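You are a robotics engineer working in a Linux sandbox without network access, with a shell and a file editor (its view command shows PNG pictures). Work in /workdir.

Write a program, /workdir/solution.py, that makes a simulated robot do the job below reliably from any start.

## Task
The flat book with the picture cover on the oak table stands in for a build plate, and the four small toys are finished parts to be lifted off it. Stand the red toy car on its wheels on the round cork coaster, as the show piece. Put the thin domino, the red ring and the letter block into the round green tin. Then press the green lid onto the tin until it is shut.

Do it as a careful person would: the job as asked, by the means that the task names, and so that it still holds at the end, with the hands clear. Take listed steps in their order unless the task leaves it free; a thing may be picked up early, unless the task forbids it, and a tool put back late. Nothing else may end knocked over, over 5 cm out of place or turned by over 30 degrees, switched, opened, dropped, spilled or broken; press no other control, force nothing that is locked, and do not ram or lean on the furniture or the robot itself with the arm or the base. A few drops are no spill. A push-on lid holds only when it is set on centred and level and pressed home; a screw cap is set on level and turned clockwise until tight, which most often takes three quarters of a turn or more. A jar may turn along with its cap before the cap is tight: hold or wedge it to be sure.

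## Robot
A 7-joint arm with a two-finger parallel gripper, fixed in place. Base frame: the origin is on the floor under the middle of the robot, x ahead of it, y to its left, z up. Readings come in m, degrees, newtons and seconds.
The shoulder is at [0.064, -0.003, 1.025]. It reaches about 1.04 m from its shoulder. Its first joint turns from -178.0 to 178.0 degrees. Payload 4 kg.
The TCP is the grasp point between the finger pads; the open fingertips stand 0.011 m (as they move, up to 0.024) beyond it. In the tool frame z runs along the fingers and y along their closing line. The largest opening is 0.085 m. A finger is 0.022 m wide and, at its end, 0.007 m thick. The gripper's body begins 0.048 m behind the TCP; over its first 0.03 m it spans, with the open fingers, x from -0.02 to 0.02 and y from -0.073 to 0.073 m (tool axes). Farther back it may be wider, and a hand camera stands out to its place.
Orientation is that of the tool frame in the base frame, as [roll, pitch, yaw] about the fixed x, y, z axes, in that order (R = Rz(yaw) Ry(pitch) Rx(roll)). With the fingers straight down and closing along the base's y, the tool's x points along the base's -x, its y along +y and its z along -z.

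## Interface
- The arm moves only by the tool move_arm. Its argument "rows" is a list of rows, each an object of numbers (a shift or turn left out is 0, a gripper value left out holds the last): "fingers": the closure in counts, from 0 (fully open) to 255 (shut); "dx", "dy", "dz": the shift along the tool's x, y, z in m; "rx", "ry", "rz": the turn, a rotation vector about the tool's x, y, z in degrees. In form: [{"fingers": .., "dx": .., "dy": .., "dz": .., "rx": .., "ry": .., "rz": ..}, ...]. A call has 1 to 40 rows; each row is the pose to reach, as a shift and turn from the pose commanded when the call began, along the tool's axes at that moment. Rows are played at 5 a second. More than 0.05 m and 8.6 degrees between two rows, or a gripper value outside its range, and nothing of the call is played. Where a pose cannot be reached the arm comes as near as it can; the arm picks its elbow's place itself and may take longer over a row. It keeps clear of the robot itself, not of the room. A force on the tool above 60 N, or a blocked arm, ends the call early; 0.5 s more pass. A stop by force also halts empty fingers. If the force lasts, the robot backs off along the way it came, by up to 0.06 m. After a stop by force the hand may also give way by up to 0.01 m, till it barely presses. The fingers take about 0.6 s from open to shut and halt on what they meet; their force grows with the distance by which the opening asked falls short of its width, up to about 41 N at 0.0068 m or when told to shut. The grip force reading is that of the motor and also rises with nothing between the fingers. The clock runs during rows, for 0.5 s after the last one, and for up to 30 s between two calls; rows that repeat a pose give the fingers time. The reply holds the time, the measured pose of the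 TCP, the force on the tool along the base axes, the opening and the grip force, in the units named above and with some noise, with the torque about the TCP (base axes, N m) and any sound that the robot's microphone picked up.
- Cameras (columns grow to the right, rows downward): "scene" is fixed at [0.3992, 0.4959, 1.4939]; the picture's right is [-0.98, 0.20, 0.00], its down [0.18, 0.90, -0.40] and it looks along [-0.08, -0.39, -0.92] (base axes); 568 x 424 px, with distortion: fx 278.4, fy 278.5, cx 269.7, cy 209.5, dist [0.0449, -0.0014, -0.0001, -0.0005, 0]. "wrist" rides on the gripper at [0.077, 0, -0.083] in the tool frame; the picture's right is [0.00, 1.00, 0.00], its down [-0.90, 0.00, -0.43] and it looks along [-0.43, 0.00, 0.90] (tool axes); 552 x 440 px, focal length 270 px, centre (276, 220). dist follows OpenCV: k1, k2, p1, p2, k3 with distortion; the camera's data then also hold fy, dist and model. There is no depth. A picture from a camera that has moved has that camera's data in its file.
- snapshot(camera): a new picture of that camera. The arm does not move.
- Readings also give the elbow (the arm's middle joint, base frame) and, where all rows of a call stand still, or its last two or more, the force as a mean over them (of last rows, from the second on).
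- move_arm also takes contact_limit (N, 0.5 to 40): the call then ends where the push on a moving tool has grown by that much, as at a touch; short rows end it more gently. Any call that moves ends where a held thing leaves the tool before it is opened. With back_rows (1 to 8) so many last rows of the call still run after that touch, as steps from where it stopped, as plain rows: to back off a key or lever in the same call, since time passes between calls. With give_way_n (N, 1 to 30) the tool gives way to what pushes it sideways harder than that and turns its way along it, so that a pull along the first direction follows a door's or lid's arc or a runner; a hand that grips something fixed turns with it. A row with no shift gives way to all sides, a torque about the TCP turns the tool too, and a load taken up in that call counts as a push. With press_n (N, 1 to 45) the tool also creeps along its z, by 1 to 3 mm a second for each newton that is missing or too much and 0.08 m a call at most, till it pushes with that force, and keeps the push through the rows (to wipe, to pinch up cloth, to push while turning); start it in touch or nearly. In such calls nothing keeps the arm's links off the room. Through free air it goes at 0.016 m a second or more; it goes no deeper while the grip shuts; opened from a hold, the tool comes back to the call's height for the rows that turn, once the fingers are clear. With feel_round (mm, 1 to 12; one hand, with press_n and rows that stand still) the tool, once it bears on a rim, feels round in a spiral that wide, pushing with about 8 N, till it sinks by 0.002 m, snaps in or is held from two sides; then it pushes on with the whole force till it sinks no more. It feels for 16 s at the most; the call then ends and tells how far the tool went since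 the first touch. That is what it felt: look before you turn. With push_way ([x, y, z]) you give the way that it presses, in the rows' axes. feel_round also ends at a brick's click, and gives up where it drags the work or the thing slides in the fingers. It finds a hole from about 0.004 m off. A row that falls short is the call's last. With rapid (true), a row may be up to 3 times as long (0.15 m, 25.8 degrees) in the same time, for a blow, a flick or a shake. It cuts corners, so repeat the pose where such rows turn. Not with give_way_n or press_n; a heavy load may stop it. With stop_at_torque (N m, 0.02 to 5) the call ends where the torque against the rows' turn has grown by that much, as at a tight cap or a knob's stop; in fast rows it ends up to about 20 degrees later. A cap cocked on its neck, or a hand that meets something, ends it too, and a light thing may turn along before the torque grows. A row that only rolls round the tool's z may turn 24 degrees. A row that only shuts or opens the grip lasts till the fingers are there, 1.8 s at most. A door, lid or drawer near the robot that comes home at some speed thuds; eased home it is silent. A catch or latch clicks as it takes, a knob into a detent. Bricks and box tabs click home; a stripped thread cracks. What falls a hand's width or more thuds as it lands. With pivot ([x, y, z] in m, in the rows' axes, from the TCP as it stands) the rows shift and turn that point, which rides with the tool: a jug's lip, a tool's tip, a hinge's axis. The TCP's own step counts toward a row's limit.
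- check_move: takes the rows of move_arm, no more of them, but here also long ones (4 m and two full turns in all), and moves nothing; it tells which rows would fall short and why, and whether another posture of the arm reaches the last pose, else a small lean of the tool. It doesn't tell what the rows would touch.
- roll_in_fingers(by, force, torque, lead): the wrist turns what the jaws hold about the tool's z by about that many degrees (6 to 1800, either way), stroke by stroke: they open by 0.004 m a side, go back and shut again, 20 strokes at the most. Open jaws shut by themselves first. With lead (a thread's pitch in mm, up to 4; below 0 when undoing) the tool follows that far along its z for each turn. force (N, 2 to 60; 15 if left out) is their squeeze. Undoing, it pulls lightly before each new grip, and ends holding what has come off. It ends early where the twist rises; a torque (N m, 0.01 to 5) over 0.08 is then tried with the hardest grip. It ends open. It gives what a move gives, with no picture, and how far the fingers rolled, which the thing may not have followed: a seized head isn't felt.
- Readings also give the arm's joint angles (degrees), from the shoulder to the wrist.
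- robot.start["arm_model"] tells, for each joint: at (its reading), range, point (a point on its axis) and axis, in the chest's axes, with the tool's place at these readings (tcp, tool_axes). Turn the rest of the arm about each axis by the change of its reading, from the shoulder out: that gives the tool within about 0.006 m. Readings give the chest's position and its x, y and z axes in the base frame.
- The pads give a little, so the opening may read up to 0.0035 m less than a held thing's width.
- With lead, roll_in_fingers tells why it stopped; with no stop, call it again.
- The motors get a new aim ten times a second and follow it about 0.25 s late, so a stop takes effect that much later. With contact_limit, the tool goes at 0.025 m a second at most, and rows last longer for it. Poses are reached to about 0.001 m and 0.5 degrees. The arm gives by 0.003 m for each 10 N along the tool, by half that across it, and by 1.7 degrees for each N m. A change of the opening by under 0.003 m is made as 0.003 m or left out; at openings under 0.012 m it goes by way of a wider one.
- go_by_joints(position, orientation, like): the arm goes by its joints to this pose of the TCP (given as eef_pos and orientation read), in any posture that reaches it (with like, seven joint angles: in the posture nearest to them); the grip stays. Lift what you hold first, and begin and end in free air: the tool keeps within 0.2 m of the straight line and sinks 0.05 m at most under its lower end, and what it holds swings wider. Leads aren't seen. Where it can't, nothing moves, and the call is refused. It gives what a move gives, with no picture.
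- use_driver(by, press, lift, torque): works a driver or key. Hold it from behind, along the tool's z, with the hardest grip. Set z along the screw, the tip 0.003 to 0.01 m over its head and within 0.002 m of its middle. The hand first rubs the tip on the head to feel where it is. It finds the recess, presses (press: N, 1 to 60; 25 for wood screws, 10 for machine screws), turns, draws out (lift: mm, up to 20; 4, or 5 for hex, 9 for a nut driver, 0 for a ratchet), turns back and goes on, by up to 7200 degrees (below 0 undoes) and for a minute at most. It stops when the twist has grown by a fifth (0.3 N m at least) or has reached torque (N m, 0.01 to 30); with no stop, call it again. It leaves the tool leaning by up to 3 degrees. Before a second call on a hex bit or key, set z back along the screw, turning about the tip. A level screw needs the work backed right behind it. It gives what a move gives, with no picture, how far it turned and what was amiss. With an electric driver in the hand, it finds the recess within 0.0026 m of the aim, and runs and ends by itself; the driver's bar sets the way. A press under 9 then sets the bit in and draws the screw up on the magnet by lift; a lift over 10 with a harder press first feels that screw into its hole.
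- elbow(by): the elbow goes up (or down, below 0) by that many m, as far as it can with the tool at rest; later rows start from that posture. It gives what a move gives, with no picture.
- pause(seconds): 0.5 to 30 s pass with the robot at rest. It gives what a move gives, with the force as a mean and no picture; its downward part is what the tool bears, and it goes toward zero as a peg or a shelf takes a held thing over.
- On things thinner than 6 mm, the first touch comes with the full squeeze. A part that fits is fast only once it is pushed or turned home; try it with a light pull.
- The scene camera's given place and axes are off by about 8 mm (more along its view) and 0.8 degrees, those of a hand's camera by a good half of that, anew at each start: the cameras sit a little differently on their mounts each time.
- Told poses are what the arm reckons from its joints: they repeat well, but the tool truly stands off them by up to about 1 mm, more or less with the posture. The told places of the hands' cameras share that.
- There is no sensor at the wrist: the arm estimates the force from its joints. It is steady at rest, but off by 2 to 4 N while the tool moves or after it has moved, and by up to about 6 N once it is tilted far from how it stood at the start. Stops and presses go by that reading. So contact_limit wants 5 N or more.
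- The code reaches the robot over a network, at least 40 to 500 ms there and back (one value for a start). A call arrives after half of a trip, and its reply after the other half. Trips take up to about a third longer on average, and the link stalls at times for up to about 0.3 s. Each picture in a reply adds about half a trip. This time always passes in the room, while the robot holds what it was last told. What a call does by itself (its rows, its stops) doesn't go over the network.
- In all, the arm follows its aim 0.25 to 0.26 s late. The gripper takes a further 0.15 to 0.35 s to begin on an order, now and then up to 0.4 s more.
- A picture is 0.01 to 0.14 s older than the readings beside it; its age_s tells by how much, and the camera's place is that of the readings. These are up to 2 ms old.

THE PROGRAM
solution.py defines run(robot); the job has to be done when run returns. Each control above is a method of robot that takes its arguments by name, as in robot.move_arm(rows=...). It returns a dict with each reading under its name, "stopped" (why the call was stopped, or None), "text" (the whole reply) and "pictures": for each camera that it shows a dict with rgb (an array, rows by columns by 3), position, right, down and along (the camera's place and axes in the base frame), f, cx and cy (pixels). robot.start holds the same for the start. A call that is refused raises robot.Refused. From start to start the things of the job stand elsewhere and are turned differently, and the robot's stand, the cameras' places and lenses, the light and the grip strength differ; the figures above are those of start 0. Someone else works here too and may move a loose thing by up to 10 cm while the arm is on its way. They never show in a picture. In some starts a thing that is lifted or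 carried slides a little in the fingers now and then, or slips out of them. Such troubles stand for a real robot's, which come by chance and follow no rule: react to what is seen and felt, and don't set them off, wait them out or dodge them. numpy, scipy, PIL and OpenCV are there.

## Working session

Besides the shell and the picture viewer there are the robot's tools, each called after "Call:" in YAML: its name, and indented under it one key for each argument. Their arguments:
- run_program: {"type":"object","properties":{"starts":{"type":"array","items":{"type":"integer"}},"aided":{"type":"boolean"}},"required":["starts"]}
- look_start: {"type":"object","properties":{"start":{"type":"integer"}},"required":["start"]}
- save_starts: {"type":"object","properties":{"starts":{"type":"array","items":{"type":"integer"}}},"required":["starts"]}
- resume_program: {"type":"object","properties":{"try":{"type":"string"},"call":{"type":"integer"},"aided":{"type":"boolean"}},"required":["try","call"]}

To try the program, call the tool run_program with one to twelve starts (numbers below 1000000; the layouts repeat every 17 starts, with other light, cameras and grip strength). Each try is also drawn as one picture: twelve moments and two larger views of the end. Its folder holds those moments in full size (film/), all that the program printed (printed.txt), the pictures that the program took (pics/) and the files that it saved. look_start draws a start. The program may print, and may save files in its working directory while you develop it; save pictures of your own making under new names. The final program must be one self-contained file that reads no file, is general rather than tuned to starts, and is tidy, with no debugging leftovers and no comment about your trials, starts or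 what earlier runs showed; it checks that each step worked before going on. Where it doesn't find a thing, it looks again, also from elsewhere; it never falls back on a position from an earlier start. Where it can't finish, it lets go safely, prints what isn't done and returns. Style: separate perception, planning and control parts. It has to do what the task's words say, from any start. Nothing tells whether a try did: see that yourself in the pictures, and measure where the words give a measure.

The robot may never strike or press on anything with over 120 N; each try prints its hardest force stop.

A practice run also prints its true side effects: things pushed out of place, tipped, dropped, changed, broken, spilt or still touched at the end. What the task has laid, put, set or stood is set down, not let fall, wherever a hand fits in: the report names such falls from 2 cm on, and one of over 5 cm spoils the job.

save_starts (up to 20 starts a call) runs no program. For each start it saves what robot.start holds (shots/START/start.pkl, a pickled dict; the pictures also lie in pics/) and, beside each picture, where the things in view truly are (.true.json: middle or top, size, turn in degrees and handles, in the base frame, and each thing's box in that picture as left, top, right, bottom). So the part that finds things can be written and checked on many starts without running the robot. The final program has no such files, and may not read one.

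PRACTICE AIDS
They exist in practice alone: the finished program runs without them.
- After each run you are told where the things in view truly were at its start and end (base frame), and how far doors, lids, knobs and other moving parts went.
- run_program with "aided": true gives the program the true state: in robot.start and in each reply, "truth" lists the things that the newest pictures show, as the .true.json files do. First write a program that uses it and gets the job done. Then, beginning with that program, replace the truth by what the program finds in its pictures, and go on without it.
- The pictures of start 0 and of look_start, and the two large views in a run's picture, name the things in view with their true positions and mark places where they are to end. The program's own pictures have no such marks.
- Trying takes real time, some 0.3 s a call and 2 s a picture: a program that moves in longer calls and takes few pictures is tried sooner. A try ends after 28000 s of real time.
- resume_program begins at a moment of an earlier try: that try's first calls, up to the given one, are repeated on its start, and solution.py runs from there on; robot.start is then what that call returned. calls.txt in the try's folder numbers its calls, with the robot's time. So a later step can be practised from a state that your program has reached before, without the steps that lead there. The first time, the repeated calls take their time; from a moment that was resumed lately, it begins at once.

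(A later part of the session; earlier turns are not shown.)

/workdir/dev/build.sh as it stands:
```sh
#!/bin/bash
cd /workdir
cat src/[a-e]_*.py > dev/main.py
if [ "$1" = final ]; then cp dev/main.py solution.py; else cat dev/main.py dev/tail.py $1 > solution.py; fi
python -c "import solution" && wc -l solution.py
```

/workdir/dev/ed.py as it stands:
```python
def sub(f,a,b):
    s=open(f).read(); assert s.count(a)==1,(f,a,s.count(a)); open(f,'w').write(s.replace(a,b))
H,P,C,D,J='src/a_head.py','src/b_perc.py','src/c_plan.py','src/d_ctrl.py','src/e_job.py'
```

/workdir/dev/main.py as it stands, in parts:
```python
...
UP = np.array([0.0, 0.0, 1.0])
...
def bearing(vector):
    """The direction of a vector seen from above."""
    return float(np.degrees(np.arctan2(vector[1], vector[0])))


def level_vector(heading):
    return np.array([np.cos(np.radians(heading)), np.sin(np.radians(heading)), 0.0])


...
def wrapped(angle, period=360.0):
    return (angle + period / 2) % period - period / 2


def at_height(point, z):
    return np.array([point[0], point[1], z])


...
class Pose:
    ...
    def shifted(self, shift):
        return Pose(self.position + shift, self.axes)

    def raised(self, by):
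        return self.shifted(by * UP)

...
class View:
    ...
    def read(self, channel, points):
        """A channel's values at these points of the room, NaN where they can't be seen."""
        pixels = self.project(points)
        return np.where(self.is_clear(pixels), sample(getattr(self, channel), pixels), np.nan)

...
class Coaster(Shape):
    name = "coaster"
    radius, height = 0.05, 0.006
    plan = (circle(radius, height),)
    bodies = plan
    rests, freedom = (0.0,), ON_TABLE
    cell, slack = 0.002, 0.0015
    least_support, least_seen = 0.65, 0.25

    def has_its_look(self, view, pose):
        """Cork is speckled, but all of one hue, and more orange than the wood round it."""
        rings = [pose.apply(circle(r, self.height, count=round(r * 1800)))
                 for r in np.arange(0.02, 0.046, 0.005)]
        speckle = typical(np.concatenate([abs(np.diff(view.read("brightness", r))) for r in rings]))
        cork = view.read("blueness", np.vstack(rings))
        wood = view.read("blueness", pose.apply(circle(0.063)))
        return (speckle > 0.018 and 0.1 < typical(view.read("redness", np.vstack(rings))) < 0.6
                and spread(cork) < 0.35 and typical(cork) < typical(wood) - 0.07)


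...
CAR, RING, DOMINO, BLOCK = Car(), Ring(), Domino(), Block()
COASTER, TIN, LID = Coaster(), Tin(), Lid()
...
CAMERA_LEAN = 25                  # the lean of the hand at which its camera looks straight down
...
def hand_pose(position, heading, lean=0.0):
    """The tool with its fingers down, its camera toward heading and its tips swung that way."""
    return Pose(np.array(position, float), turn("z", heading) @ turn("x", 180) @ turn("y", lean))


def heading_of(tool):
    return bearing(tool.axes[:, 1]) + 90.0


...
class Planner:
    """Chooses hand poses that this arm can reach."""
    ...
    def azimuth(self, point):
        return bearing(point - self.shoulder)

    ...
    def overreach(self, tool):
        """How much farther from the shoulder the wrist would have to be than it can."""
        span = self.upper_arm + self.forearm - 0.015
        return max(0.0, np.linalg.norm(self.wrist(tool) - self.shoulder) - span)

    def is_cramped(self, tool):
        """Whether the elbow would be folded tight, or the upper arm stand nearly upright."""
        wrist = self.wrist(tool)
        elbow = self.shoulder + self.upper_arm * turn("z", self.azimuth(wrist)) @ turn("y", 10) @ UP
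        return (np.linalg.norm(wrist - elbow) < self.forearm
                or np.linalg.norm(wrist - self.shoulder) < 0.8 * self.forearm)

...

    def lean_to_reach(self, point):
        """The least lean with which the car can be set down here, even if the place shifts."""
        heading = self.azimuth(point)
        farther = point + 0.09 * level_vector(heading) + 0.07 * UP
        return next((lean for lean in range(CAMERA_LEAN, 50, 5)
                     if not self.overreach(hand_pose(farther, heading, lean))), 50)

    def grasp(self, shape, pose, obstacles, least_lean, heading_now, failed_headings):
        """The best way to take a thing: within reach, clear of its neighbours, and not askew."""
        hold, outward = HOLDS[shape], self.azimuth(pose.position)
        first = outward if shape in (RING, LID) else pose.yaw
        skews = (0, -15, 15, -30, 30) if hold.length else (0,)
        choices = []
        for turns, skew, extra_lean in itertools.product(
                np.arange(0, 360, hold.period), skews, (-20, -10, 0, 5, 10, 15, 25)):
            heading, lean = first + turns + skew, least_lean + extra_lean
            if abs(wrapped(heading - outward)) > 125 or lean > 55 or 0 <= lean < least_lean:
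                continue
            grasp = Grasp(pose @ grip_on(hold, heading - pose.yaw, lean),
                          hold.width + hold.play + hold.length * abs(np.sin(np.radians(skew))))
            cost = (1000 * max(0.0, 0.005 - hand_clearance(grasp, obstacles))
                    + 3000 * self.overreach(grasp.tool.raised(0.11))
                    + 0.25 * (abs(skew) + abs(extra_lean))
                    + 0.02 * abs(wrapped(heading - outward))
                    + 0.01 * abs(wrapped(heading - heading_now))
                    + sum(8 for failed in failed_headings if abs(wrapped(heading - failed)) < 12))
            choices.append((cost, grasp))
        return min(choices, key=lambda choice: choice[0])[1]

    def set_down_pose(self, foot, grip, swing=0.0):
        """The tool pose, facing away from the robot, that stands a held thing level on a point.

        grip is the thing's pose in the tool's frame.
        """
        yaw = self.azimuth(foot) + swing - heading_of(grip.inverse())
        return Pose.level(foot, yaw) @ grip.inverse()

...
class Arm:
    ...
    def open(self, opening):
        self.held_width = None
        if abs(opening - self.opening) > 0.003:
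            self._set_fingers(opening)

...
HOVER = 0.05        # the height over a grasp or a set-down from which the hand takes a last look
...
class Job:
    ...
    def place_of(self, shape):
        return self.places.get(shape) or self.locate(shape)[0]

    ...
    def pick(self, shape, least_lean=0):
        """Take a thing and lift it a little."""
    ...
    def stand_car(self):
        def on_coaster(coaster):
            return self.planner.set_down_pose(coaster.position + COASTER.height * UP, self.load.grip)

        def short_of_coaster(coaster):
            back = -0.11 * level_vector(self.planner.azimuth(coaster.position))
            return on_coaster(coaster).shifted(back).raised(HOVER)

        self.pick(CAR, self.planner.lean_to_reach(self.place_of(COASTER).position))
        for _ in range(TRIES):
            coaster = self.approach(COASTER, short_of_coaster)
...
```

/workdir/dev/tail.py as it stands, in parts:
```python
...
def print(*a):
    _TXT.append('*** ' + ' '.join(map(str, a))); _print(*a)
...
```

View /workdir/dev/v.png

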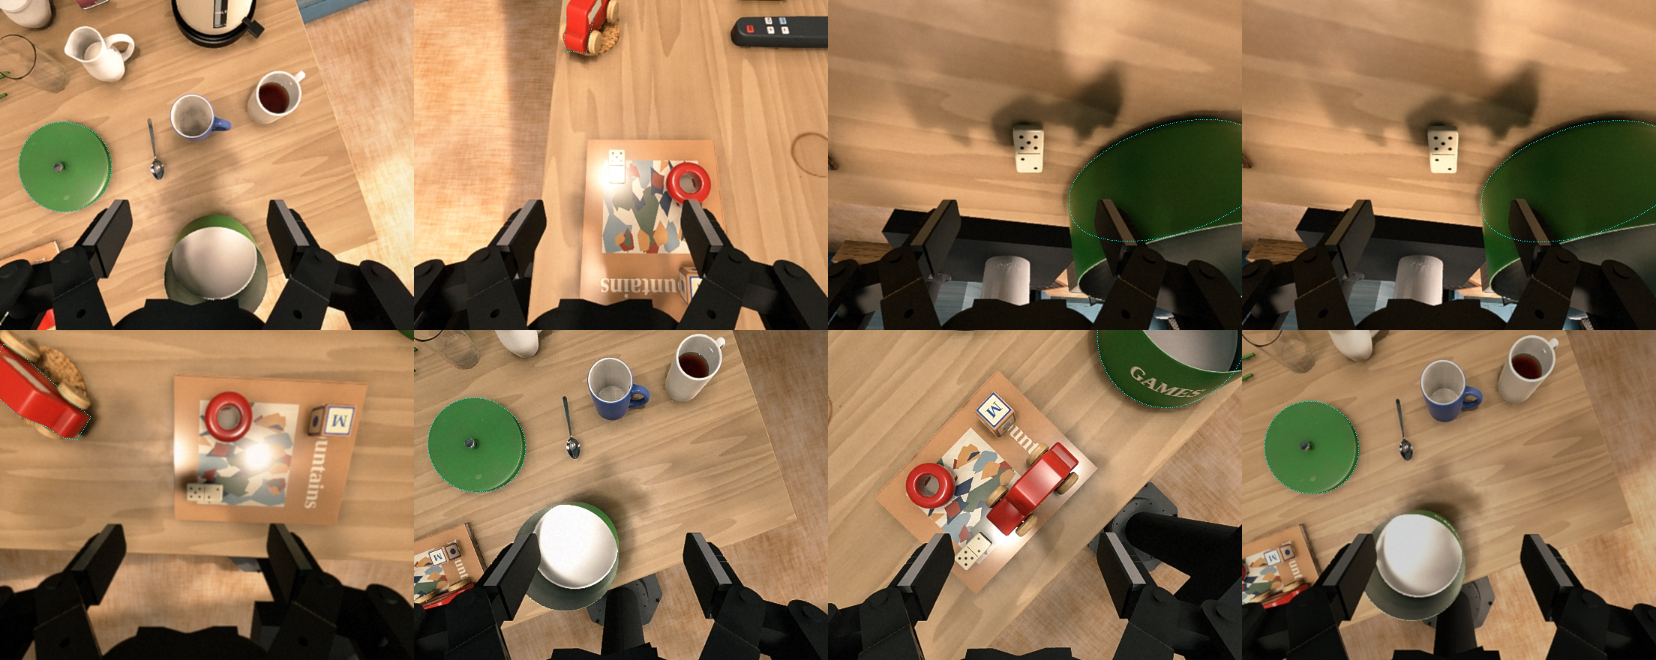

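```bash
cd /workdir && grep -h 'fit1 lid' runs/022_*/log.txt runs/023_*/log.txt | sed 's/.*sup/sup/' | cut -c1-20 | sort | uniq -c; grep -h 'find coaster' runs/022_*/log.txt | grep -v None | awk '{print $3,$4}' | awk 'NR%5==1' | head -30; python - <<'E'
import json,glob
seen=set()
for f in sorted(glob.glob('/workdir/shots/*/pics/*scene*.true.json')+glob.glob('/workdir/shots/*/*scene*.true.json')):
    T=json.load(open(f)); T=T if isinstance(T,list) else T.get('things',T)
    d={t['name']:t for t in T if 'centre' in t}
    print(f.split('/')[3],{k:d[k]['centre'][:2] for k in ('book','coaster','games tin','lid') if k in d})
E
```

```text
      1 sup 0.99 seen 0.69 g
      1 sup 1.00 seen 0.67 g
      1 sup 1.00 seen 0.68 g
      6 sup 1.00 seen 0.69 g
      3 sup 1.00 seen 0.70 g
      2 sup 1.00 seen 0.72 g
[0.4318, 0.4545,
[0.5238, 0.6032,
[0.4184, 0.5194,
[0.3691, 0.4478,
[0.3328, 0.6362,
[0.3269, 0.4977,
[0.535, 0.7175,
[0.5499, 0.5403,
[0.5604, 0.6593,
[0.7123, 0.4983,
0 {'book': [0.48, 0.26], 'coaster': [0.432, 0.455], 'games tin': [0.417, -0.192]}
1 {'coaster': [0.463, 0.464], 'games tin': [0.405, -0.222]}
10 {'coaster': [0.461, 0.71], 'games tin': [0.434, 0.025], 'lid': [0.67, 0.06]}
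11 {'coaster': [0.507, 0.603], 'games tin': [0.493, -0.058]}
12 {'book': [0.53, 0.31], 'coaster': [0.433, 0.513], 'games tin': [0.505, -0.072], 'lid': [0.77, 0.11]}
13 {'book': [0.43, 0.26], 'coaster': [0.455, 0.659], 'games tin': [0.453, 0.018]}
14 {'coaster': [0.562, 0.661], 'games tin': [0.471, -0.077]}
15 {'book': [0.48, 0.31], 'coaster': [0.499, 0.69], 'games tin': [0.427, -0.013]}
16 {'coaster': [0.714, 0.499], 'games tin': [0.482, -0.152]}
2 {'book': [0.53, 0.26], 'coaster': [0.526, 0.604], 'games tin': [0.47, -0.155]}
3 {'book': [0.48, 0.31], 'coaster': [0.418, 0.52], 'games tin': [0.423, -0.11], 'lid': [0.72, 0.11]}
4 {'book': [0.48, 0.21], 'coaster': [0.369, 0.448], 'games tin': [0.407, -0.068]}
5 {'book': [0.53, 0.26], 'coaster': [0.72, 0.473], 'games tin': [0.497, -0.116]}
6 {'book': [0.43, 0.31], 'coaster': [0.332, 0.639], 'games tin': [0.362, -0.132]}
7 {'coaster': [0.328, 0.5], 'games tin': [0.438, -0.19], 'lid': [0.67, 0.06]}
8 {'coaster': [0.535, 0.717], 'games tin': [0.447, -0.143]}
9 {'book': [0.48, 0.26], 'coaster': [0.549, 0.539], 'games tin': [0.424, -0.117]}
```

```bash
cd /workdir && python - <<'E'
import sys; sys.path.insert(0,'dev')
from ed import *
sub(P,"""    cell, slack = 0.002, 0.0015
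    least_seen = 0.4
""","""    cell, slack = 0.002, 0.0015
    least_support, least_seen = 0.75, 0.4
""")
s=open(C).read()
a=s.index("    def lean_to_reach"); b=s.index("    def grasp(self")
s=s[:a]+'''    def way_to(self, point, middle):
        """The hand's lean and swing to bring a load to a point, even if that shifts outward.

        It comes from the middle of the table, so that the load stays off the table's edge.
        """
        outward = self.azimuth(point)
        farther = point + 0.09 * level_vector(outward) + 0.07 * UP
        lean, swing = CAMERA_LEAN, np.clip(wrapped(bearing(point - middle) - outward), -45, 45)
        while lean < 50 and self.overreach(hand_pose(farther, outward + swing, lean)):
            lean, swing = lean + 5, 0.7 * swing
        return lean, swing

'''+s[b:]
open(C,'w').write(s)
sub(J,'''            return self.planner.set_down_pose(coaster.position + COASTER.height * UP, self.load.grip)

        def short_of_coaster(coaster):
            back = -0.11 * level_vector(self.planner.azimuth(coaster.position))
            return on_coaster(coaster).shifted(back).raised(HOVER)

        self.pick(CAR, self.planner.lean_to_reach(self.place_of(COASTER).position))
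''','''            top = coaster.position + COASTER.height * UP
            return self.planner.set_down_pose(top, self.load.grip, swing)

        def short_of_coaster(coaster):
            tool = on_coaster(coaster)
            return tool.shifted(-0.11 * level_vector(heading_of(tool))).raised(HOVER)

        middle = np.mean([self.place_of(shape).position for shape in (TIN, LID)], axis=0)
        lean, swing = self.planner.way_to(self.place_of(COASTER).position, middle)
        self.pick(CAR, lean)
''')
E
cat > dev/t17.py <<'E'
from load import *
import json
for k in range(17):
    st=pickle.load(open(f'shots/{k}/start.pkl','rb')); pl=Planner(st)
    T=[]
    for f in glob.glob(f'shots/{k}/**/*.true.json',recursive=True):
        t=json.load(open(f)); T+=t if isinstance(t,list) else t.get('things',t)
    d={t['name']:np.array(t['centre']) for t in T if 'centre' in t}
    tin=d['games tin']; lid=d.get('lid',np.array([.72,.06,.77])); c=at_height(d['coaster'],0.76)
    lean,swing=pl.way_to(c,(tin+lid)/2)
    l0=next((l for l in range(25,50,5) if not pl.overreach(hand_pose(c+0.09*level_vector(pl.azimuth(c))+0.07*UP,pl.azimuth(c),l))),50)
    so=c-0.11*level_vector(pl.azimuth(c)+swing); so0=c-0.11*level_vector(pl.azimuth(c))
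    print(k,c[:2],'lean',l0,'->',lean,'swing %.0f'%swing,'standoff x %.3f -> %.3f'%(so0[0],so[0]),'edge',d['book'][0]-0.155 if 'book' in d else None,'lid',lid[:2], pl.is_cramped(hand_pose(so+0.09*UP,pl.azimuth(c)+swing,lean)))
E
python dev/t17.py
```

```text
0 [0.432 0.455] lean 25 -> 25 swing 45 standoff x 0.362 -> 0.443 edge 0.32499999999999996 lid [0.72 0.06] False
1 [0.463 0.464] lean 25 -> 25 swing 45 standoff x 0.391 -> 0.471 edge None lid [0.72 0.06] False
2 [0.526 0.604] lean 30 -> 35 swing 21 standoff x 0.459 -> 0.495 edge 0.375 lid [0.72 0.06] False
3 [0.418 0.52 ] lean 25 -> 25 swing 45 standoff x 0.356 -> 0.438 edge 0.32499999999999996 lid [0.72 0.11] False
4 [0.369 0.448] lean 25 -> 25 swing 45 standoff x 0.307 -> 0.389 edge 0.32499999999999996 lid [0.72 0.06] False
5 [0.72  0.473] lean 40 -> 40 swing 14 standoff x 0.631 -> 0.649 edge 0.375 lid [0.72 0.06] False
6 [0.332 0.639] lean 25 -> 25 swing 40 standoff x 0.289 -> 0.365 edge 0.275 lid [0.72 0.06] False
7 [0.328 0.5  ] lean 25 -> 25 swing 45 standoff x 0.276 -> 0.360 edge None lid [0.67 0.06] False
8 [0.535 0.717] lean 50 -> 50 swing 6 standoff x 0.474 -> 0.485 edge None lid [0.72 0.06] False
9 [0.549 0.539] lean 25 -> 30 swing 31 standoff x 0.475 -> 0.528 edge 0.32499999999999996 lid [0.72 0.06] False
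10 [0.461 0.71 ] lean 40 -> 40 swing 13 standoff x 0.407 -> 0.429 edge None lid [0.67 0.06] False
11 [0.507 0.603] lean 25 -> 30 swing 31 standoff x 0.441 -> 0.497 edge None lid [0.72 0.06] False
12 [0.433 0.513] lean 25 -> 25 swing 45 standoff x 0.368 -> 0.450 edge 0.375 lid [0.77 0.11] False
13 [0.455 0.659] lean 30 -> 35 swing 21 standoff x 0.398 -> 0.436 edge 0.275 lid [0.72 0.06] False
14 [0.562 0.661] lean 45 -> 45 swing 10 standoff x 0.495 -> 0.511 edge None lid [0.72 0.06] False
15 [0.499 0.69 ] lean 40 -> 40 swing 13 standoff x 0.440 -> 0.463 edge 0.32499999999999996 lid [0.72 0.06] False
16 [0.714 0.499] lean 40 -> 45 swing 10 standoff x 0.627 -> 0.639 edge None lid [0.72 0.06] False
```

```bash
cd /workdir && dev/build.sh dev/drop.py
```

```text
1546 solution.py
```

Call:
run_program:
  starts: [53,55,58,63]
  aided: true

```text
start 53: the program ran to its end; ended at 330 s after 182 calls; force stops 0; side effects: domino was dropped, not set down; domino was let fall 9 cm into its place; picture: runs/024_start53/film.png
truly, at the start (base frame, m): toy car middle [0.48, 0.225, 0.811], turned 90.0 degrees; coaster middle [0.526, 0.604, 0.763], turned -99.0 degrees; red ring middle [0.575, 0.31, 0.786], turned 90.0 degrees; games tin middle [0.47, -0.155, 0.802], turned -29.0 degrees; letter block middle [0.575, 0.19, 0.792], turned 90.0 degrees; domino middle [0.48, 0.335, 0.779], turned 90.0 degrees; rear axle of the toy car middle [0.48, 0.189, 0.791], turned to -0.0 degrees (shut 0.0, open 360.0); front axle of the toy car middle [0.48, 0.261, 0.791], turned to -0.0 degrees (shut 0.0, open 360.0); book middle [0.53, 0.26, 0.767], turned 90.0 degrees; teaspoon middle [0.74, -0.14, 0.767], turned 170.0 degrees; lid middle [0.77, 0.06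, 0.777], turned 90.0 degrees
truly, at the end (base frame, m): toy car middle [0.527, 0.605, 0.802], turned 74.0 degrees; coaster middle [0.526, 0.604, 0.763], turned -99.0 degrees; red ring middle [0.575, 0.31, 0.786], turned 90.0 degrees; games tin middle [0.47, -0.155, 0.802], turned -29.0 degrees; letter block middle [0.575, 0.19, 0.792], turned 90.0 degrees; domino middle [0.493, 0.134, 0.775], turned 42.0 degrees; book middle [0.53, 0.26, 0.767], turned 90.0 degrees; lid middle [0.77, 0.06, 0.777], turned 90.0 degrees
truly, parts that move: rear axle of the toy car turns from 0 (shut) to 360 (open) degrees: -0 at the start, -14.6 to 0.3 on the way, -8.9 at the end; front axle of the toy car turns from 0 (shut) to 360 (open) degrees: -0 at the start, -0 to 42.3 on the way, 42.3 at the end; remote power key slides from 0 (shut) to 2 (open) mm: -0 at the start, -0 to -0 on the way, -0 at the end; remote louder key slides from 0 (shut) to 2 (open) mm: -0 at the start, -0 to -0 on the way, -0 at the end; remote channel key slides from 0 (shut) to 2 (open) mm: -0 at the start, -0 to -0 on the way, -0 at the end; right table drawer slides from 0 (shut) to 330 (open) mm: 0 at the start, 0 to 0 on the way, 0 at the end; left table drawer slides from 0 (shut) to 330 (open) mm: 0 at the start, 0 to 0 on the way, 0 at the end; remote mute key slides from 0 (shut) to 2 (open) mm: -0 at the start, -0 to -0 on the way, -0 at the end
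DROP toy car [0.489 0.383 0.824]
Setback: let go for practice.
DROP domino [0.493 0.143 0.866]
Setback: let go for practice.
Setback: the domino can't be made out from close by.
Setback: the domino can't be made out from close by.
Setback: the domino can't be made out from close by.
Not done: putting the domino into the tin; putting the red ring into the tin; putting the letter block into the tin; shutting the tin.
The domino slipped from the fingers and lies where it fell.

start 55: the program ran to its end; ended at 275 s after 182 calls; force stops 0; side effects: domino was dropped, not set down; domino was let fall 10 cm into its place; picture: runs/024_start55/film.png
truly, at the start (base frame, m): toy car middle [0.43, 0.175, 0.811], turned 90.0 degrees; coaster middle [0.369, 0.448, 0.763], turned -171.0 degrees; red ring middle [0.525, 0.26, 0.786], turned 90.0 degrees; games tin middle [0.407, -0.068, 0.802], turned 105.0 degrees; letter block middle [0.525, 0.14, 0.792], turned 90.0 degrees; domino middle [0.43, 0.285, 0.779], turned 90.0 degrees; rear axle of the toy car middle [0.43, 0.139, 0.791], turned to -0.0 degrees (shut 0.0, open 360.0)
truly, at the end (base frame, m): toy car middle [0.369, 0.448, 0.802], turned 100.0 degrees; coaster middle [0.369, 0.448, 0.763], turned -171.0 degrees; red ring middle [0.525, 0.26, 0.786], turned 90.0 degrees; games tin middle [0.407, -0.068, 0.802], turned 105.0 degrees; letter block middle [0.525, 0.14, 0.792], turned 90.0 degrees; domino middle [0.442, 0.08, 0.764], turned 1.0 degrees; book middle [0.48, 0.21, 0.767], turned 90.0 degrees; lid middle [0.72, 0.01, 0.777], turned 90.0 degrees
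truly, parts that move: rear axle of the toy car turns from 0 (shut) to 360 (open) degrees: -0 at the start, -130.6 to 0.6 on the way, -130.6 at the end; front axle of the toy car turns from 0 (shut) to 360 (open) degrees: -0 at the start, -0 to 190.9 on the way, 187.7 at the end; remote power key slides from 0 (shut) to 2 (open) mm: -0 at the start, -0 to -0 on the way, -0 at the end; remote louder key slides from 0 (shut) to 2 (open) mm: -0 at the start, -0 to -0 on the way, -0 at the end; right table drawer slides from 0 (shut) to 330 (open) mm: 0 at the start, 0 to 0 on the way, 0 at the end; left table drawer slides from 0 (shut) to 330 (open) mm: 0 at the start, 0 to 0 on the way, 0 at the end
DROP toy car [0.392 0.326 0.826]
Setback: let go for practice.
Setback: the toy car has moved.
Setback: the toy car can't be made out from close by.
DROP domino [0.442 0.082 0.867]
Setback: let go for practice.
Setback: something is in the way of the fingers at the domino.
Setback: something is in the way of the fingers at the domino.
Setback: something is in the way of the fingers at the domino.
Not done: putting the domino into the tin; putting the red ring into the tin; putting the letter block into the tin; shutting the tin.
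The domino slipped from the fingers and lies where it fell.

start 58: the program ran to its end; ended at 290 s after 144 calls; force stops 0; side effects: domino was dropped, not set down; domino was let fall 10 cm into its place; picture: runs/024_start58/film.png
truly, at the start (base frame, m): toy car middle [0.38, 0.225, 0.811], turned 90.0 degrees; coaster middle [0.328, 0.5, 0.763], turned -119.0 degrees; red ring middle [0.475, 0.31, 0.786], turned 90.0 degrees; games tin middle [0.438, -0.19, 0.802], turned -170.0 degrees; letter block middle [0.475, 0.19, 0.792], turned 90.0 degrees; domino middle [0.38, 0.335, 0.779], turned 90.0 degrees; rear axle of the toy car middle [0.38, 0.189, 0.791], turned to -0.0 degrees (shut 0.0, open 360.0); front axle of the toy car middle [0.38, 0.261, 0.791], turned to -0.0 degrees (shut 0.0, open 360.0); book middle [0.43, 0.26, 0.767], turned 90.0 degrees; lid middle [0.67, 0.06, 0.777], turned 90.0 degrees; teaspoon middle [0.64, -0.14, 0.767], turned 170.0 degrees
truly, at the end (base frame, m): toy car middle [0.328, 0.502, 0.802], turned 106.0 degrees; coaster middle [0.328, 0.5, 0.763], turned -119.0 degrees; red ring middle [0.475, 0.31, 0.786], turned 90.0 degrees; games tin middle [0.438, -0.19, 0.802], turned -170.0 degrees; letter block middle [0.475, 0.19, 0.792], turned 90.0 degrees; domino middle [0.425, 0.132, 0.771], turned 0.0 degrees; lid middle [0.67, 0.06, 0.777], turned 90.0 degrees; book middle [0.43, 0.26, 0.767], turned 90.0 degrees; teaspoon middle [0.64, -0.14, 0.767], turned 170.0 degrees
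truly, parts that move: rear axle of the toy car turns from 0 (shut) to 360 (open) degrees: -0 at the start, -26.8 to 0.5 on the way, -26.8 at the end; front axle of the toy car turns from 0 (shut) to 360 (open) degrees: -0 at the start, -0.2 to 40.9 on the way, 40.9 at the end; remote power key slides from 0 (shut) to 2 (open) mm: -0 at the start, -0 to -0 on the way, -0 at the end; remote louder key slides from 0 (shut) to 2 (open) mm: -0 at the start, -0 to -0 on the way, -0 at the end; remote channel key slides from 0 (shut) to 2 (open) mm: -0 at the start, -0 to -0 on the way, -0 at the end; remote quieter key slides from 0 (shut) to 2 (open) mm: -0 at the start, -0 to -0 on the way, -0 at the end; remote mute key slides from 0 (shut) to 2 (open) mm: -0 at the start, -0 to -0 on the way, -0 at the end; right table drawer slides from 0 (shut) to 330 (open) mm: 0 at the start, 0 to 0 on the way, 0 at the end
DROP toy car [0.362 0.377 0.824]
Setback: let go for practice.
Setback: the thing slipped out of the fingers.
DROP domino [0.422 0.136 0.865]
Setback: let go for practice.
Setback: something is in the way of the fingers at the domino.
Setback: something is in the way of the fingers at the domino.
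Not done: putting the domino into the tin; putting the red ring into the tin; putting the letter block into the tin; shutting the tin.
The domino slipped from the fingers and lies where it fell.

start 63: the program ran to its end; ended at 260 s after 154 calls; force stops 0; side effects: domino was dropped, not set down; domino was let fall 10 cm into its place; picture: runs/024_start63/film.png
truly, at the start (base frame, m): toy car middle [0.48, 0.275, 0.811], turned 90.0 degrees; coaster middle [0.433, 0.513, 0.763], turned -41.0 degrees; red ring middle [0.575, 0.36, 0.786], turned 90.0 degrees; games tin middle [0.505, -0.072, 0.802], turned -53.0 degrees; letter block middle [0.575, 0.24, 0.792], turned 90.0 degrees; domino middle [0.48, 0.385, 0.779], turned 90.0 degrees; mug middle [0.75, -0.21, 0.807], turned -120.0 degrees; teaspoon middle [0.74, -0.09, 0.767], turned 170.0 degrees; right table drawer middle [0.56, -0.05, 0.65], slid to 0.0 (shut 0.0, open 0.33)
truly, at the end (base frame, m): toy car middle [0.433, 0.514, 0.802], turned 99.0 degrees; coaster middle [0.432, 0.515, 0.763], turned -41.0 degrees; red ring middle [0.575, 0.36, 0.786], turned 90.0 degrees; games tin middle [0.505, -0.072, 0.802], turned -53.0 degrees; letter block middle [0.575, 0.24, 0.792], turned 90.0 degrees; domino middle [0.513, 0.179, 0.764], turned 4.0 degrees; book middle [0.53, 0.31, 0.767], turned 90.0 degrees; lid middle [0.77, 0.11, 0.777], turned 90.0 degrees; teaspoon middle [0.74, -0.09, 0.767], turned 170.0 degrees
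truly, parts that move: right table drawer slides from 0 (shut) to 330 (open) mm: 0 at the start, 0 to 0 on the way, 0 at the end; rear axle of the toy car turns from 0 (shut) to 360 (open) degrees: -0 at the start, -101.6 to 0.3 on the way, -101.6 at the end; front axle of the toy car turns from 0 (shut) to 360 (open) degrees: -0 at the start, -140.1 to 0.5 on the way, -134.7 at the end; remote power key slides from 0 (shut) to 2 (open) mm: -0 at the start, -0 to -0 on the way, -0 at the end; remote louder key slides from 0 (shut) to 2 (open) mm: -0 at the start, -0 to -0 on the way, -0 at the end; remote quieter key slides from 0 (shut) to 2 (open) mm: -0 at the start, -0 to -0 on the way, -0 at the end; remote channel key slides from 0 (shut) to 2 (open) mm: -0 at the start, -0 to -0 on the way, -0 at the end; remote mute key slides from 0 (shut) to 2 (open) mm: -0 at the start, -0 to -0 on the way, -0 at the end
Setback: the thing slipped out of the fingers.
DROP toy car [0.446 0.433 0.816]
Setback: let go for practice.
DROP domino [0.51  0.19  0.866]
Setback: let go for practice.
Setback: something is in the way of the fingers at the domino.
Setback: something is in the way of the fingers at the domino.
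Setback: something is in the way of the fingers at the domino.
Not done: putting the domino into the tin; putting the red ring into the tin; putting the letter block into the tin; shutting the tin.
The domino slipped from the fingers and lies where it fell.
```

```bash
cd /workdir && for s in 53 55 58 63; do echo == $s; grep -n -A28 'DROP domino' runs/024_start$s/log.txt | cut -c1-230 | grep -v 'travel\|look_from n'; done; cat dev/pics.py
```

```text
== 53
108:*** DROP domino [0.493 0.143 0.866]
111-*** Setback: let go for practice.
112- 165.9 recover n2  p=[0.4929, 0.1428, 0.9041] h=47.5 t=0.4 F=[-0.7, -1.0, -1.1] w=0.0 
113- 167.8 is_stowed:domino n2  p=[0.4929, 0.1427, 0.9038] h=47.5 t=0.3 F=[-0.7, -1.1, -1.2] w=0.0853 ['mean force: [-0.6, -1.11, -1.11]']
115-PIC 20 is_stowed:domino>locate:domino>look_from
116-   find domino [0.494, 0.1324, 0.7614] yaw 41.3 tilt 0.0 err [1.0, -1.6, -9.6] tyaw 42.0 ttilt 26 (0.6s)
117-   find tin None TRUE [0.47, -0.155, 0.76] -29.0 0 (0.1s)
122-PIC 21 is_stowed:domino>locate:tin>look_from
123-   find tin [0.471, -0.1557, 0.7599] yaw 4.5 tilt 0.0 err [1.0, -0.7, 0.4] tyaw -29.0 ttilt 0 (0.2s)
126-PIC 22 stow:domino>pick:domino>measure:domino>locate:domino>look_from
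127-   find domino [0.494, 0.1334, 0.7628] yaw 41.4 tilt 0.0 err [1.0, -0.6, -8.2] tyaw 42.0 ttilt 26 (0.6s)
130-PIC 23 stow:domino>pick:domino>measure:domino
131-   find domino None TRUE [0.493, 0.134, 0.771] 42.0 26 (0.4s)
132-   fit2 domino None UNREFINED TRUE [0.493, 0.134, 0.771] 42.0 26
135-PIC 24 stow:domino>pick:domino>measure:domino>locate:domino>look_from
136-   find domino [0.4941, 0.1332, 0.7633] yaw 41.2 tilt 0.0 err [1.1, -0.8, -7.7] tyaw 42.0 ttilt 26 (0.6s)
== 55
163:*** DROP domino [0.442 0.082 0.867]
166-*** Setback: let go for practice.
167- 186.1 recover n2  p=[0.4423, 0.0812, 0.9041] h=33.2 t=0.2 F=[-0.2, 0.4, 0.1] w=0.0 
168- 187.8 is_stowed:domino n2  p=[0.4422, 0.0812, 0.9039] h=33.3 t=0.2 F=[-0.2, 0.4, 0.0] w=0.0851 ['mean force: [-0.18, 0.44, 0.07]']
170-PIC 32 is_stowed:domino>locate:domino>look_from
171-   find domino None TRUE [0.442, 0.08, 0.76] 1.0 0 (1.2s)
173-PIC 33 is_stowed:domino>locate:domino>look_from
174-   find domino [0.4425, 0.08, 0.7639] yaw 1.2 tilt 0.0 err [0.5, 0.0, 3.9] tyaw 1.0 ttilt 0 (0.8s)
175-   find tin None TRUE [0.407, -0.068, 0.76] 105.0 0 (0.2s)
177-PIC 34 is_stowed:domino>locate:tin>look_from
178-   find tin [0.4087, -0.0676, 0.76] yaw 1.2 tilt 0.0 err [1.7, 0.4, 0.5] tyaw 105.0 ttilt 0 (0.2s)
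181-PIC 35 stow:domino>pick:domino>measure:domino>locate:domino>look_from
182-   find domino [0.4425, 0.0809, 0.7616] yaw 1.0 tilt 0.0 err [0.5, 0.9, 1.6] tyaw 1.0 ttilt 0 (0.6s)
186-PIC 36 stow:domino>pick:domino>measure:domino
187-   find domino [0.4433, 0.0811, 0.7593] yaw 1.1 tilt 0.0 err [1.3, 1.1, -0.7] tyaw 1.0 ttilt 0 (0.3s)
188-   fit2 domino [0.4426, 0.0808, 0.7585] yaw 1.0 tilt 0.0  err [0.6, 0.8, -1.5] tyaw 1.0 ttilt 0
189- 209.1 stow:domino>pick:domino n2  p=[0.4512, 0.0833, 0.838] h=16.0 t=19.9 F=[0.5, 1.2, 0.4] w=0.0504 ['mean force: [0.53, 1.25, 0.4]']
191- 212.7 stow:domino>pick:domino>straddle:domino n11 contact_limit=8 p=[0.4504, 0.0824, 0.7982] h=15.9 t=19.9 F=[0.7, 0.5, 2.0] w=0.0504 ["stopped in row 11: the force on the tool changed by as much as was asked; the commanded p
== 58
129:*** DROP domino [0.422 0.136 0.865]
132-*** Setback: let go for practice.
133- 187.1 recover n2  p=[0.4222, 0.1358, 0.9037] h=42.8 t=0.2 F=[0.7, 1.0, -0.6] w=0.0 
134- 189.1 is_stowed:domino n2  p=[0.4221, 0.1357, 0.9034] h=42.8 t=0.1 F=[0.8, 0.9, -0.7] w=0.0851 ['mean force: [0.81, 1.01, -0.66]']
136-PIC 24 is_stowed:domino>locate:domino>look_from
137-   find domino None TRUE [0.425, 0.132, 0.767] 0.0 40 (0.9s)
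142-PIC 25 is_stowed:domino>locate:domino>look_from
143-   find domino [0.424, 0.1297, 0.7689] yaw 0.6 tilt 0.0 err [-1.0, -2.3, 1.9] tyaw 0.0 ttilt 40 (1.3s)
144-   find tin None TRUE [0.438, -0.19, 0.76] -170.0 0 (0.1s)
146-PIC 26 is_stowed:domino>locate:tin>look_from
147-   find tin [0.4375, -0.1911, 0.7599] yaw -2.5 tilt 0.0 err [-0.5, -1.1, 0.4] tyaw -170.0 ttilt 0 (0.2s)
150-PIC 27 stow:domino>pick:domino>measure:domino>locate:domino>look_from
151-   find domino [0.4244, 0.1322, 0.7677] yaw -0.0 tilt 0.0 err [-0.6, 0.2, 0.7] tyaw 0.0 ttilt 40 (1.0s)
154-PIC 28 stow:domino>pick:domino>measure:domino
155-   find domino None TRUE [0.425, 0.132, 0.767] 0.0 40 (0.5s)
156-   fit2 domino [0.425, 0.1315, 0.761] yaw -0.2 tilt 0.0  err [0.0, -0.5, -6.0] tyaw 0.0 ttilt 40
157- 225.9 stow:domino>pick:domino n2  p=[0.4245, 0.1324, 0.8429] h=0.0 t=0.1 F=[0.8, 1.5, 0.4] w=0.0439 ['mean force: [0.78, 1.54, 0.38]']
== 63
132:*** DROP domino [0.51  0.19  0.866]
135-*** Setback: let go for practice.
136- 175.9 recover n2  p=[0.5095, 0.1899, 0.9047] h=48.2 t=0.1 F=[-2.1, -0.4, -1.1] w=0.0 
137- 177.8 is_stowed:domino n2  p=[0.5095, 0.1899, 0.9048] h=48.2 t=0.1 F=[-2.0, -0.4, -1.3] w=0.0848 ['mean force: [-1.98, -0.45, -1.13]']
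139-PIC 24 is_stowed:domino>locate:domino>look_from
140-   find domino [0.514, 0.1809, 0.7613] yaw 3.3 tilt 0.0 err [1.0, 1.9, 1.3] tyaw 4.0 ttilt 0 (0.7s)
141-   find tin None TRUE [0.505, -0.072, 0.76] -53.0 0 (0.1s)
143-PIC 25 is_stowed:domino>locate:tin>look_from
144-   find tin [0.5065, -0.0708, 0.7599] yaw -1.5 tilt 0.0 err [1.5, 1.2, 0.4] tyaw -53.0 ttilt 0 (0.2s)
147-PIC 26 stow:domino>pick:domino>measure:domino>locate:domino>look_from
148-   find domino [0.5141, 0.1807, 0.7613] yaw 3.5 tilt 0.0 err [1.1, 1.7, 1.3] tyaw 4.0 ttilt 0 (0.6s)
151-PIC 27 stow:domino>pick:domino>measure:domino
152-   find domino [0.5144, 0.1805, 0.7597] yaw 3.5 tilt 0.0 err [1.4, 1.5, -0.3] tyaw 4.0 ttilt 0 (0.3s)
153-   fit2 domino [0.514, 0.1806, 0.7588] yaw 3.5 tilt 0.0  err [1.0, 1.6, -1.2] tyaw 4.0 ttilt 0
154- 193.6 stow:domino>pick:domino n2  p=[0.5142, 0.1807, 0.836] h=3.5 t=0.2 F=[-1.6, -1.0, -0.4] w=0.044 ['mean force: [-1.83, -0.67, -0.57]']
156- 197.5 stow:domino>pick:domino>straddle:domino n11 contact_limit=8 p=[0.5139, 0.1813, 0.797] h=3.5 t=0.1 F=[-2.9, 0.1, -1.5] w=0.044 ["stopped in row 10: the force on the tool changed by as much as was asked; the commanded pos
157-*** Setback: something is in the way of the fingers at the domino.
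158- 199.4 recover n6  p=[0.5138, 0.181, 0.9042] h=3.5 t=0.2 F=[-1.5, 2.0, -2.7] w=0.044 
159- 200.9 is_stowed:domino n2  p=[0.5138, 0.181, 0.9039] h=3.5 t=0.2 F=[-1.6, 2.2, -2.7] w=0.0853 ['mean force: [-1.58, 1.98, -2.68]']
from load import *
# usage: pics.py run:i,j,k ... ; draws the poses that were found
ims=[]; cols=3
for a in sys.argv[1:]:
    if a.isdigit(): cols=int(a); continue
    run,idx=a.split(':'); L=load_log(run)
    for i in map(int,idx.split(',')):
        l=L[i]; v=view_of(l,l['mount']); im=v.rgb.copy()
        for n,near,w,p in l.get('finds',[]):
            if p: draw(v,[s for s in NAMES.values() if s.name==n][0],Pose(*p),im)
        cv2.putText(im,f"{run[-10:]}:{i} {l['tag'][-34:]}",(5,16),0,0.5,(255,255,0),1); ims.append(im)
sheet(ims,'dev/v.png',cols)
```

```bash
cd /workdir && python dev/pics.py 4 024_start53:22,23 024_start55:35,36 024_start58:27,28 024_start63:26,27; for s in 55 58 63; do grep -h 'straddle:domino\|pick:domino n2' runs/024_start$s/log.txt | cut -c1-150; echo; done
```

```text
 167.6 stow:domino>pick:domino n2  p=[0.4302, 0.2857, 0.8458] h=90.3 t=0.1 F=[0.3, -0.5, 1.0] w=0.0445 ['mean force: [0.3, -0.47, 0.93]']
 171.2 stow:domino>pick:domino>straddle:domino n10 contact_limit=8 p=[0.4294, 0.2868, 0.8035] h=89.8 t=0.1 F=[0.3, -0.2, 0.7] w=0.0445 
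 174.0 stow:domino>pick:domino>straddle:domino n19 contact_limit=5 p=[0.4301, 0.286, 0.7964] h=89.8 t=0.1 F=[0.7, -0.6, 0.9] w=0.0448 ["stopped in row
 175.0 stow:domino>pick:domino>straddle:domino n2  p=[0.4303, 0.2861, 0.7999] h=90.3 t=0.4 F=[0.2, -0.6, -0.2] w=0.0448 
 176.7 stow:domino>pick:domino n2  p=[0.4293, 0.2865, 0.7996] h=90.3 t=0.4 F=[0.3, -0.9, -0.6] w=0.0239 ['mean force: [0.18, -0.82, -0.39]']
 209.1 stow:domino>pick:domino n2  p=[0.4512, 0.0833, 0.838] h=16.0 t=19.9 F=[0.5, 1.2, 0.4] w=0.0504 ['mean force: [0.53, 1.25, 0.4]']
 212.7 stow:domino>pick:domino>straddle:domino n11 contact_limit=8 p=[0.4504, 0.0824, 0.7982] h=15.9 t=19.9 F=[0.7, 0.5, 2.0] w=0.0504 ["stopped in ro
 232.8 stow:domino>pick:domino n2  p=[0.4461, 0.0829, 0.8375] h=30.8 t=9.9 F=[0.0, 0.2, -0.1] w=0.0553 ['mean force: [-0.03, 0.12, -0.13]']
 236.5 stow:domino>pick:domino>straddle:domino n11 contact_limit=8 p=[0.4461, 0.0821, 0.7961] h=31.3 t=10.0 F=[-0.2, -0.5, 1.9] w=0.0553 ["stopped in 
 257.7 stow:domino>pick:domino n2  p=[0.4503, 0.0813, 0.8389] h=1.3 t=20.2 F=[0.6, 0.6, 0.1] w=0.0439 ['mean force: [0.64, 0.61, 0.16]']
 261.1 stow:domino>pick:domino>straddle:domino n10 contact_limit=8 p=[0.4507, 0.0815, 0.7994] h=0.7 t=19.7 F=[1.6, -0.3, 1.3] w=0.0439 ["stopped in ro

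 134.5 stow:domino>pick:domino n2  p=[0.3942, 0.305, 0.8485] h=76.3 t=0.4 F=[2.3, 1.8, 0.8] w=0.0446 ['mean force: [2.18, 1.64, 0.83]']
 137.3 stow:domino>pick:domino>straddle:domino n10 contact_limit=8 p=[0.394, 0.3042, 0.8035] h=76.3 t=0.2 F=[2.2, 1.1, 0.2] w=0.0446 
 140.1 stow:domino>pick:domino>straddle:domino n18 contact_limit=5 p=[0.394, 0.3043, 0.7968] h=76.4 t=0.1 F=[1.2, 1.5, 1.6] w=0.0446 ["stopped in row 
 141.3 stow:domino>pick:domino>straddle:domino n2  p=[0.3935, 0.3042, 0.7998] h=76.4 t=0.3 F=[1.8, 1.5, -0.1] w=0.0446 
 143.6 stow:domino>pick:domino n2  p=[0.3932, 0.3041, 0.7999] h=76.2 t=0.1 F=[0.8, 1.8, 0.3] w=0.0241 ['mean force: [1.18, 1.75, 0.16]']
 167.4 stow:domino>pick:domino n2  p=[0.3938, 0.3043, 0.8486] h=76.4 t=0.2 F=[1.9, 0.9, 1.2] w=0.0446 ['mean force: [1.94, 0.88, 1.13]']
 170.4 stow:domino>pick:domino>straddle:domino n11 contact_limit=8 p=[0.3936, 0.3056, 0.8028] h=76.4 t=0.1 F=[1.0, 0.2, 0.0] w=0.0446 
 173.3 stow:domino>pick:domino>straddle:domino n18 contact_limit=5 p=[0.3941, 0.3054, 0.7969] h=75.9 t=0.3 F=[1.0, 0.2, 0.5] w=0.0446 ["stopped in row
 174.4 stow:domino>pick:domino>straddle:domino n2  p=[0.3944, 0.3056, 0.8] h=76.4 t=0.2 F=[1.6, 1.1, 0.1] w=0.0446 
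 176.8 stow:domino>pick:domino n2  p=[0.3944, 0.3057, 0.7999] h=76.4 t=0.2 F=[1.7, 1.1, 0.1] w=0.0241 ['mean force: [1.59, 1.11, 0.13]']
 225.9 stow:domino>pick:domino n2  p=[0.4245, 0.1324, 0.8429] h=0.0 t=0.1 F=[0.8, 1.5, 0.4] w=0.0439 ['mean force: [0.78, 1.54, 0.38]']
 229.9 stow:domino>pick:domino>straddle:domino n10 contact_limit=8 p=[0.4254, 0.1323, 0.797] h=-0.5 t=0.3 F=[1.8, -0.1, 2.3] w=0.0439 ["stopped in row
 270.3 stow:domino>pick:domino n2  p=[0.4248, 0.1321, 0.8425] h=14.9 t=0.2 F=[0.7, 0.3, 0.7] w=0.0505 ['mean force: [0.68, 0.32, 0.66]']
 274.4 stow:domino>pick:domino>straddle:domino n10 contact_limit=8 p=[0.4252, 0.1317, 0.7957] h=14.9 t=0.4 F=[0.5, 1.1, 2.6] w=0.0505 ["stopped in row

 155.9 stow:domino>pick:domino n2  p=[0.4802, 0.3862, 0.8448] h=90.5 t=0.2 F=[-1.2, -0.1, -0.8] w=0.0445 ['mean force: [-1.05, -0.09, -0.76]']
 159.7 stow:domino>pick:domino>straddle:domino n10 contact_limit=8 p=[0.4804, 0.3865, 0.8027] h=90.5 t=0.3 F=[-1.3, -0.3, 0.0] w=0.0445 
 162.6 stow:domino>pick:domino>straddle:domino n18 contact_limit=5 p=[0.4803, 0.3866, 0.7968] h=90.5 t=0.1 F=[-1.2, 1.7, 1.2] w=0.0445 ["stopped in ro
 163.7 stow:domino>pick:domino>straddle:domino n2  p=[0.4799, 0.3866, 0.7993] h=90.5 t=0.1 F=[-0.6, 0.6, -1.4] w=0.0445 
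 165.7 stow:domino>pick:domino n2  p=[0.4798, 0.3866, 0.7992] h=90.1 t=0.1 F=[-1.9, 0.6, -1.3] w=0.024 ['mean force: [-1.55, 0.7, -1.26]']
 193.6 stow:domino>pick:domino n2  p=[0.5142, 0.1807, 0.836] h=3.5 t=0.2 F=[-1.6, -1.0, -0.4] w=0.044 ['mean force: [-1.83, -0.67, -0.57]']
 197.5 stow:domino>pick:domino>straddle:domino n11 contact_limit=8 p=[0.5139, 0.1813, 0.797] h=3.5 t=0.1 F=[-2.9, 0.1, -1.5] w=0.044 ["stopped in row 
 217.1 stow:domino>pick:domino n2  p=[0.5137, 0.1811, 0.8363] h=18.6 t=0.2 F=[-2.9, -1.1, 0.7] w=0.05 ['mean force: [-2.83, -0.94, 0.71]']
 221.0 stow:domino>pick:domino>straddle:domino n11 contact_limit=8 p=[0.5141, 0.1816, 0.796] h=18.3 t=0.2 F=[-3.3, -1.1, -0.7] w=0.05 ["stopped in row
 241.5 stow:domino>pick:domino n2  p=[0.5145, 0.1812, 0.8357] h=-11.3 t=0.1 F=[-1.7, 1.6, -0.5] w=0.05 ['mean force: [-1.71, 1.5, -0.58]']
 245.5 stow:domino>pick:domino>straddle:domino n11 contact_limit=8 p=[0.5146, 0.1808, 0.7958] h=-11.9 t=0.2 F=[-1.3, -1.1, 0.8] w=0.05 ["stopped in ro
```

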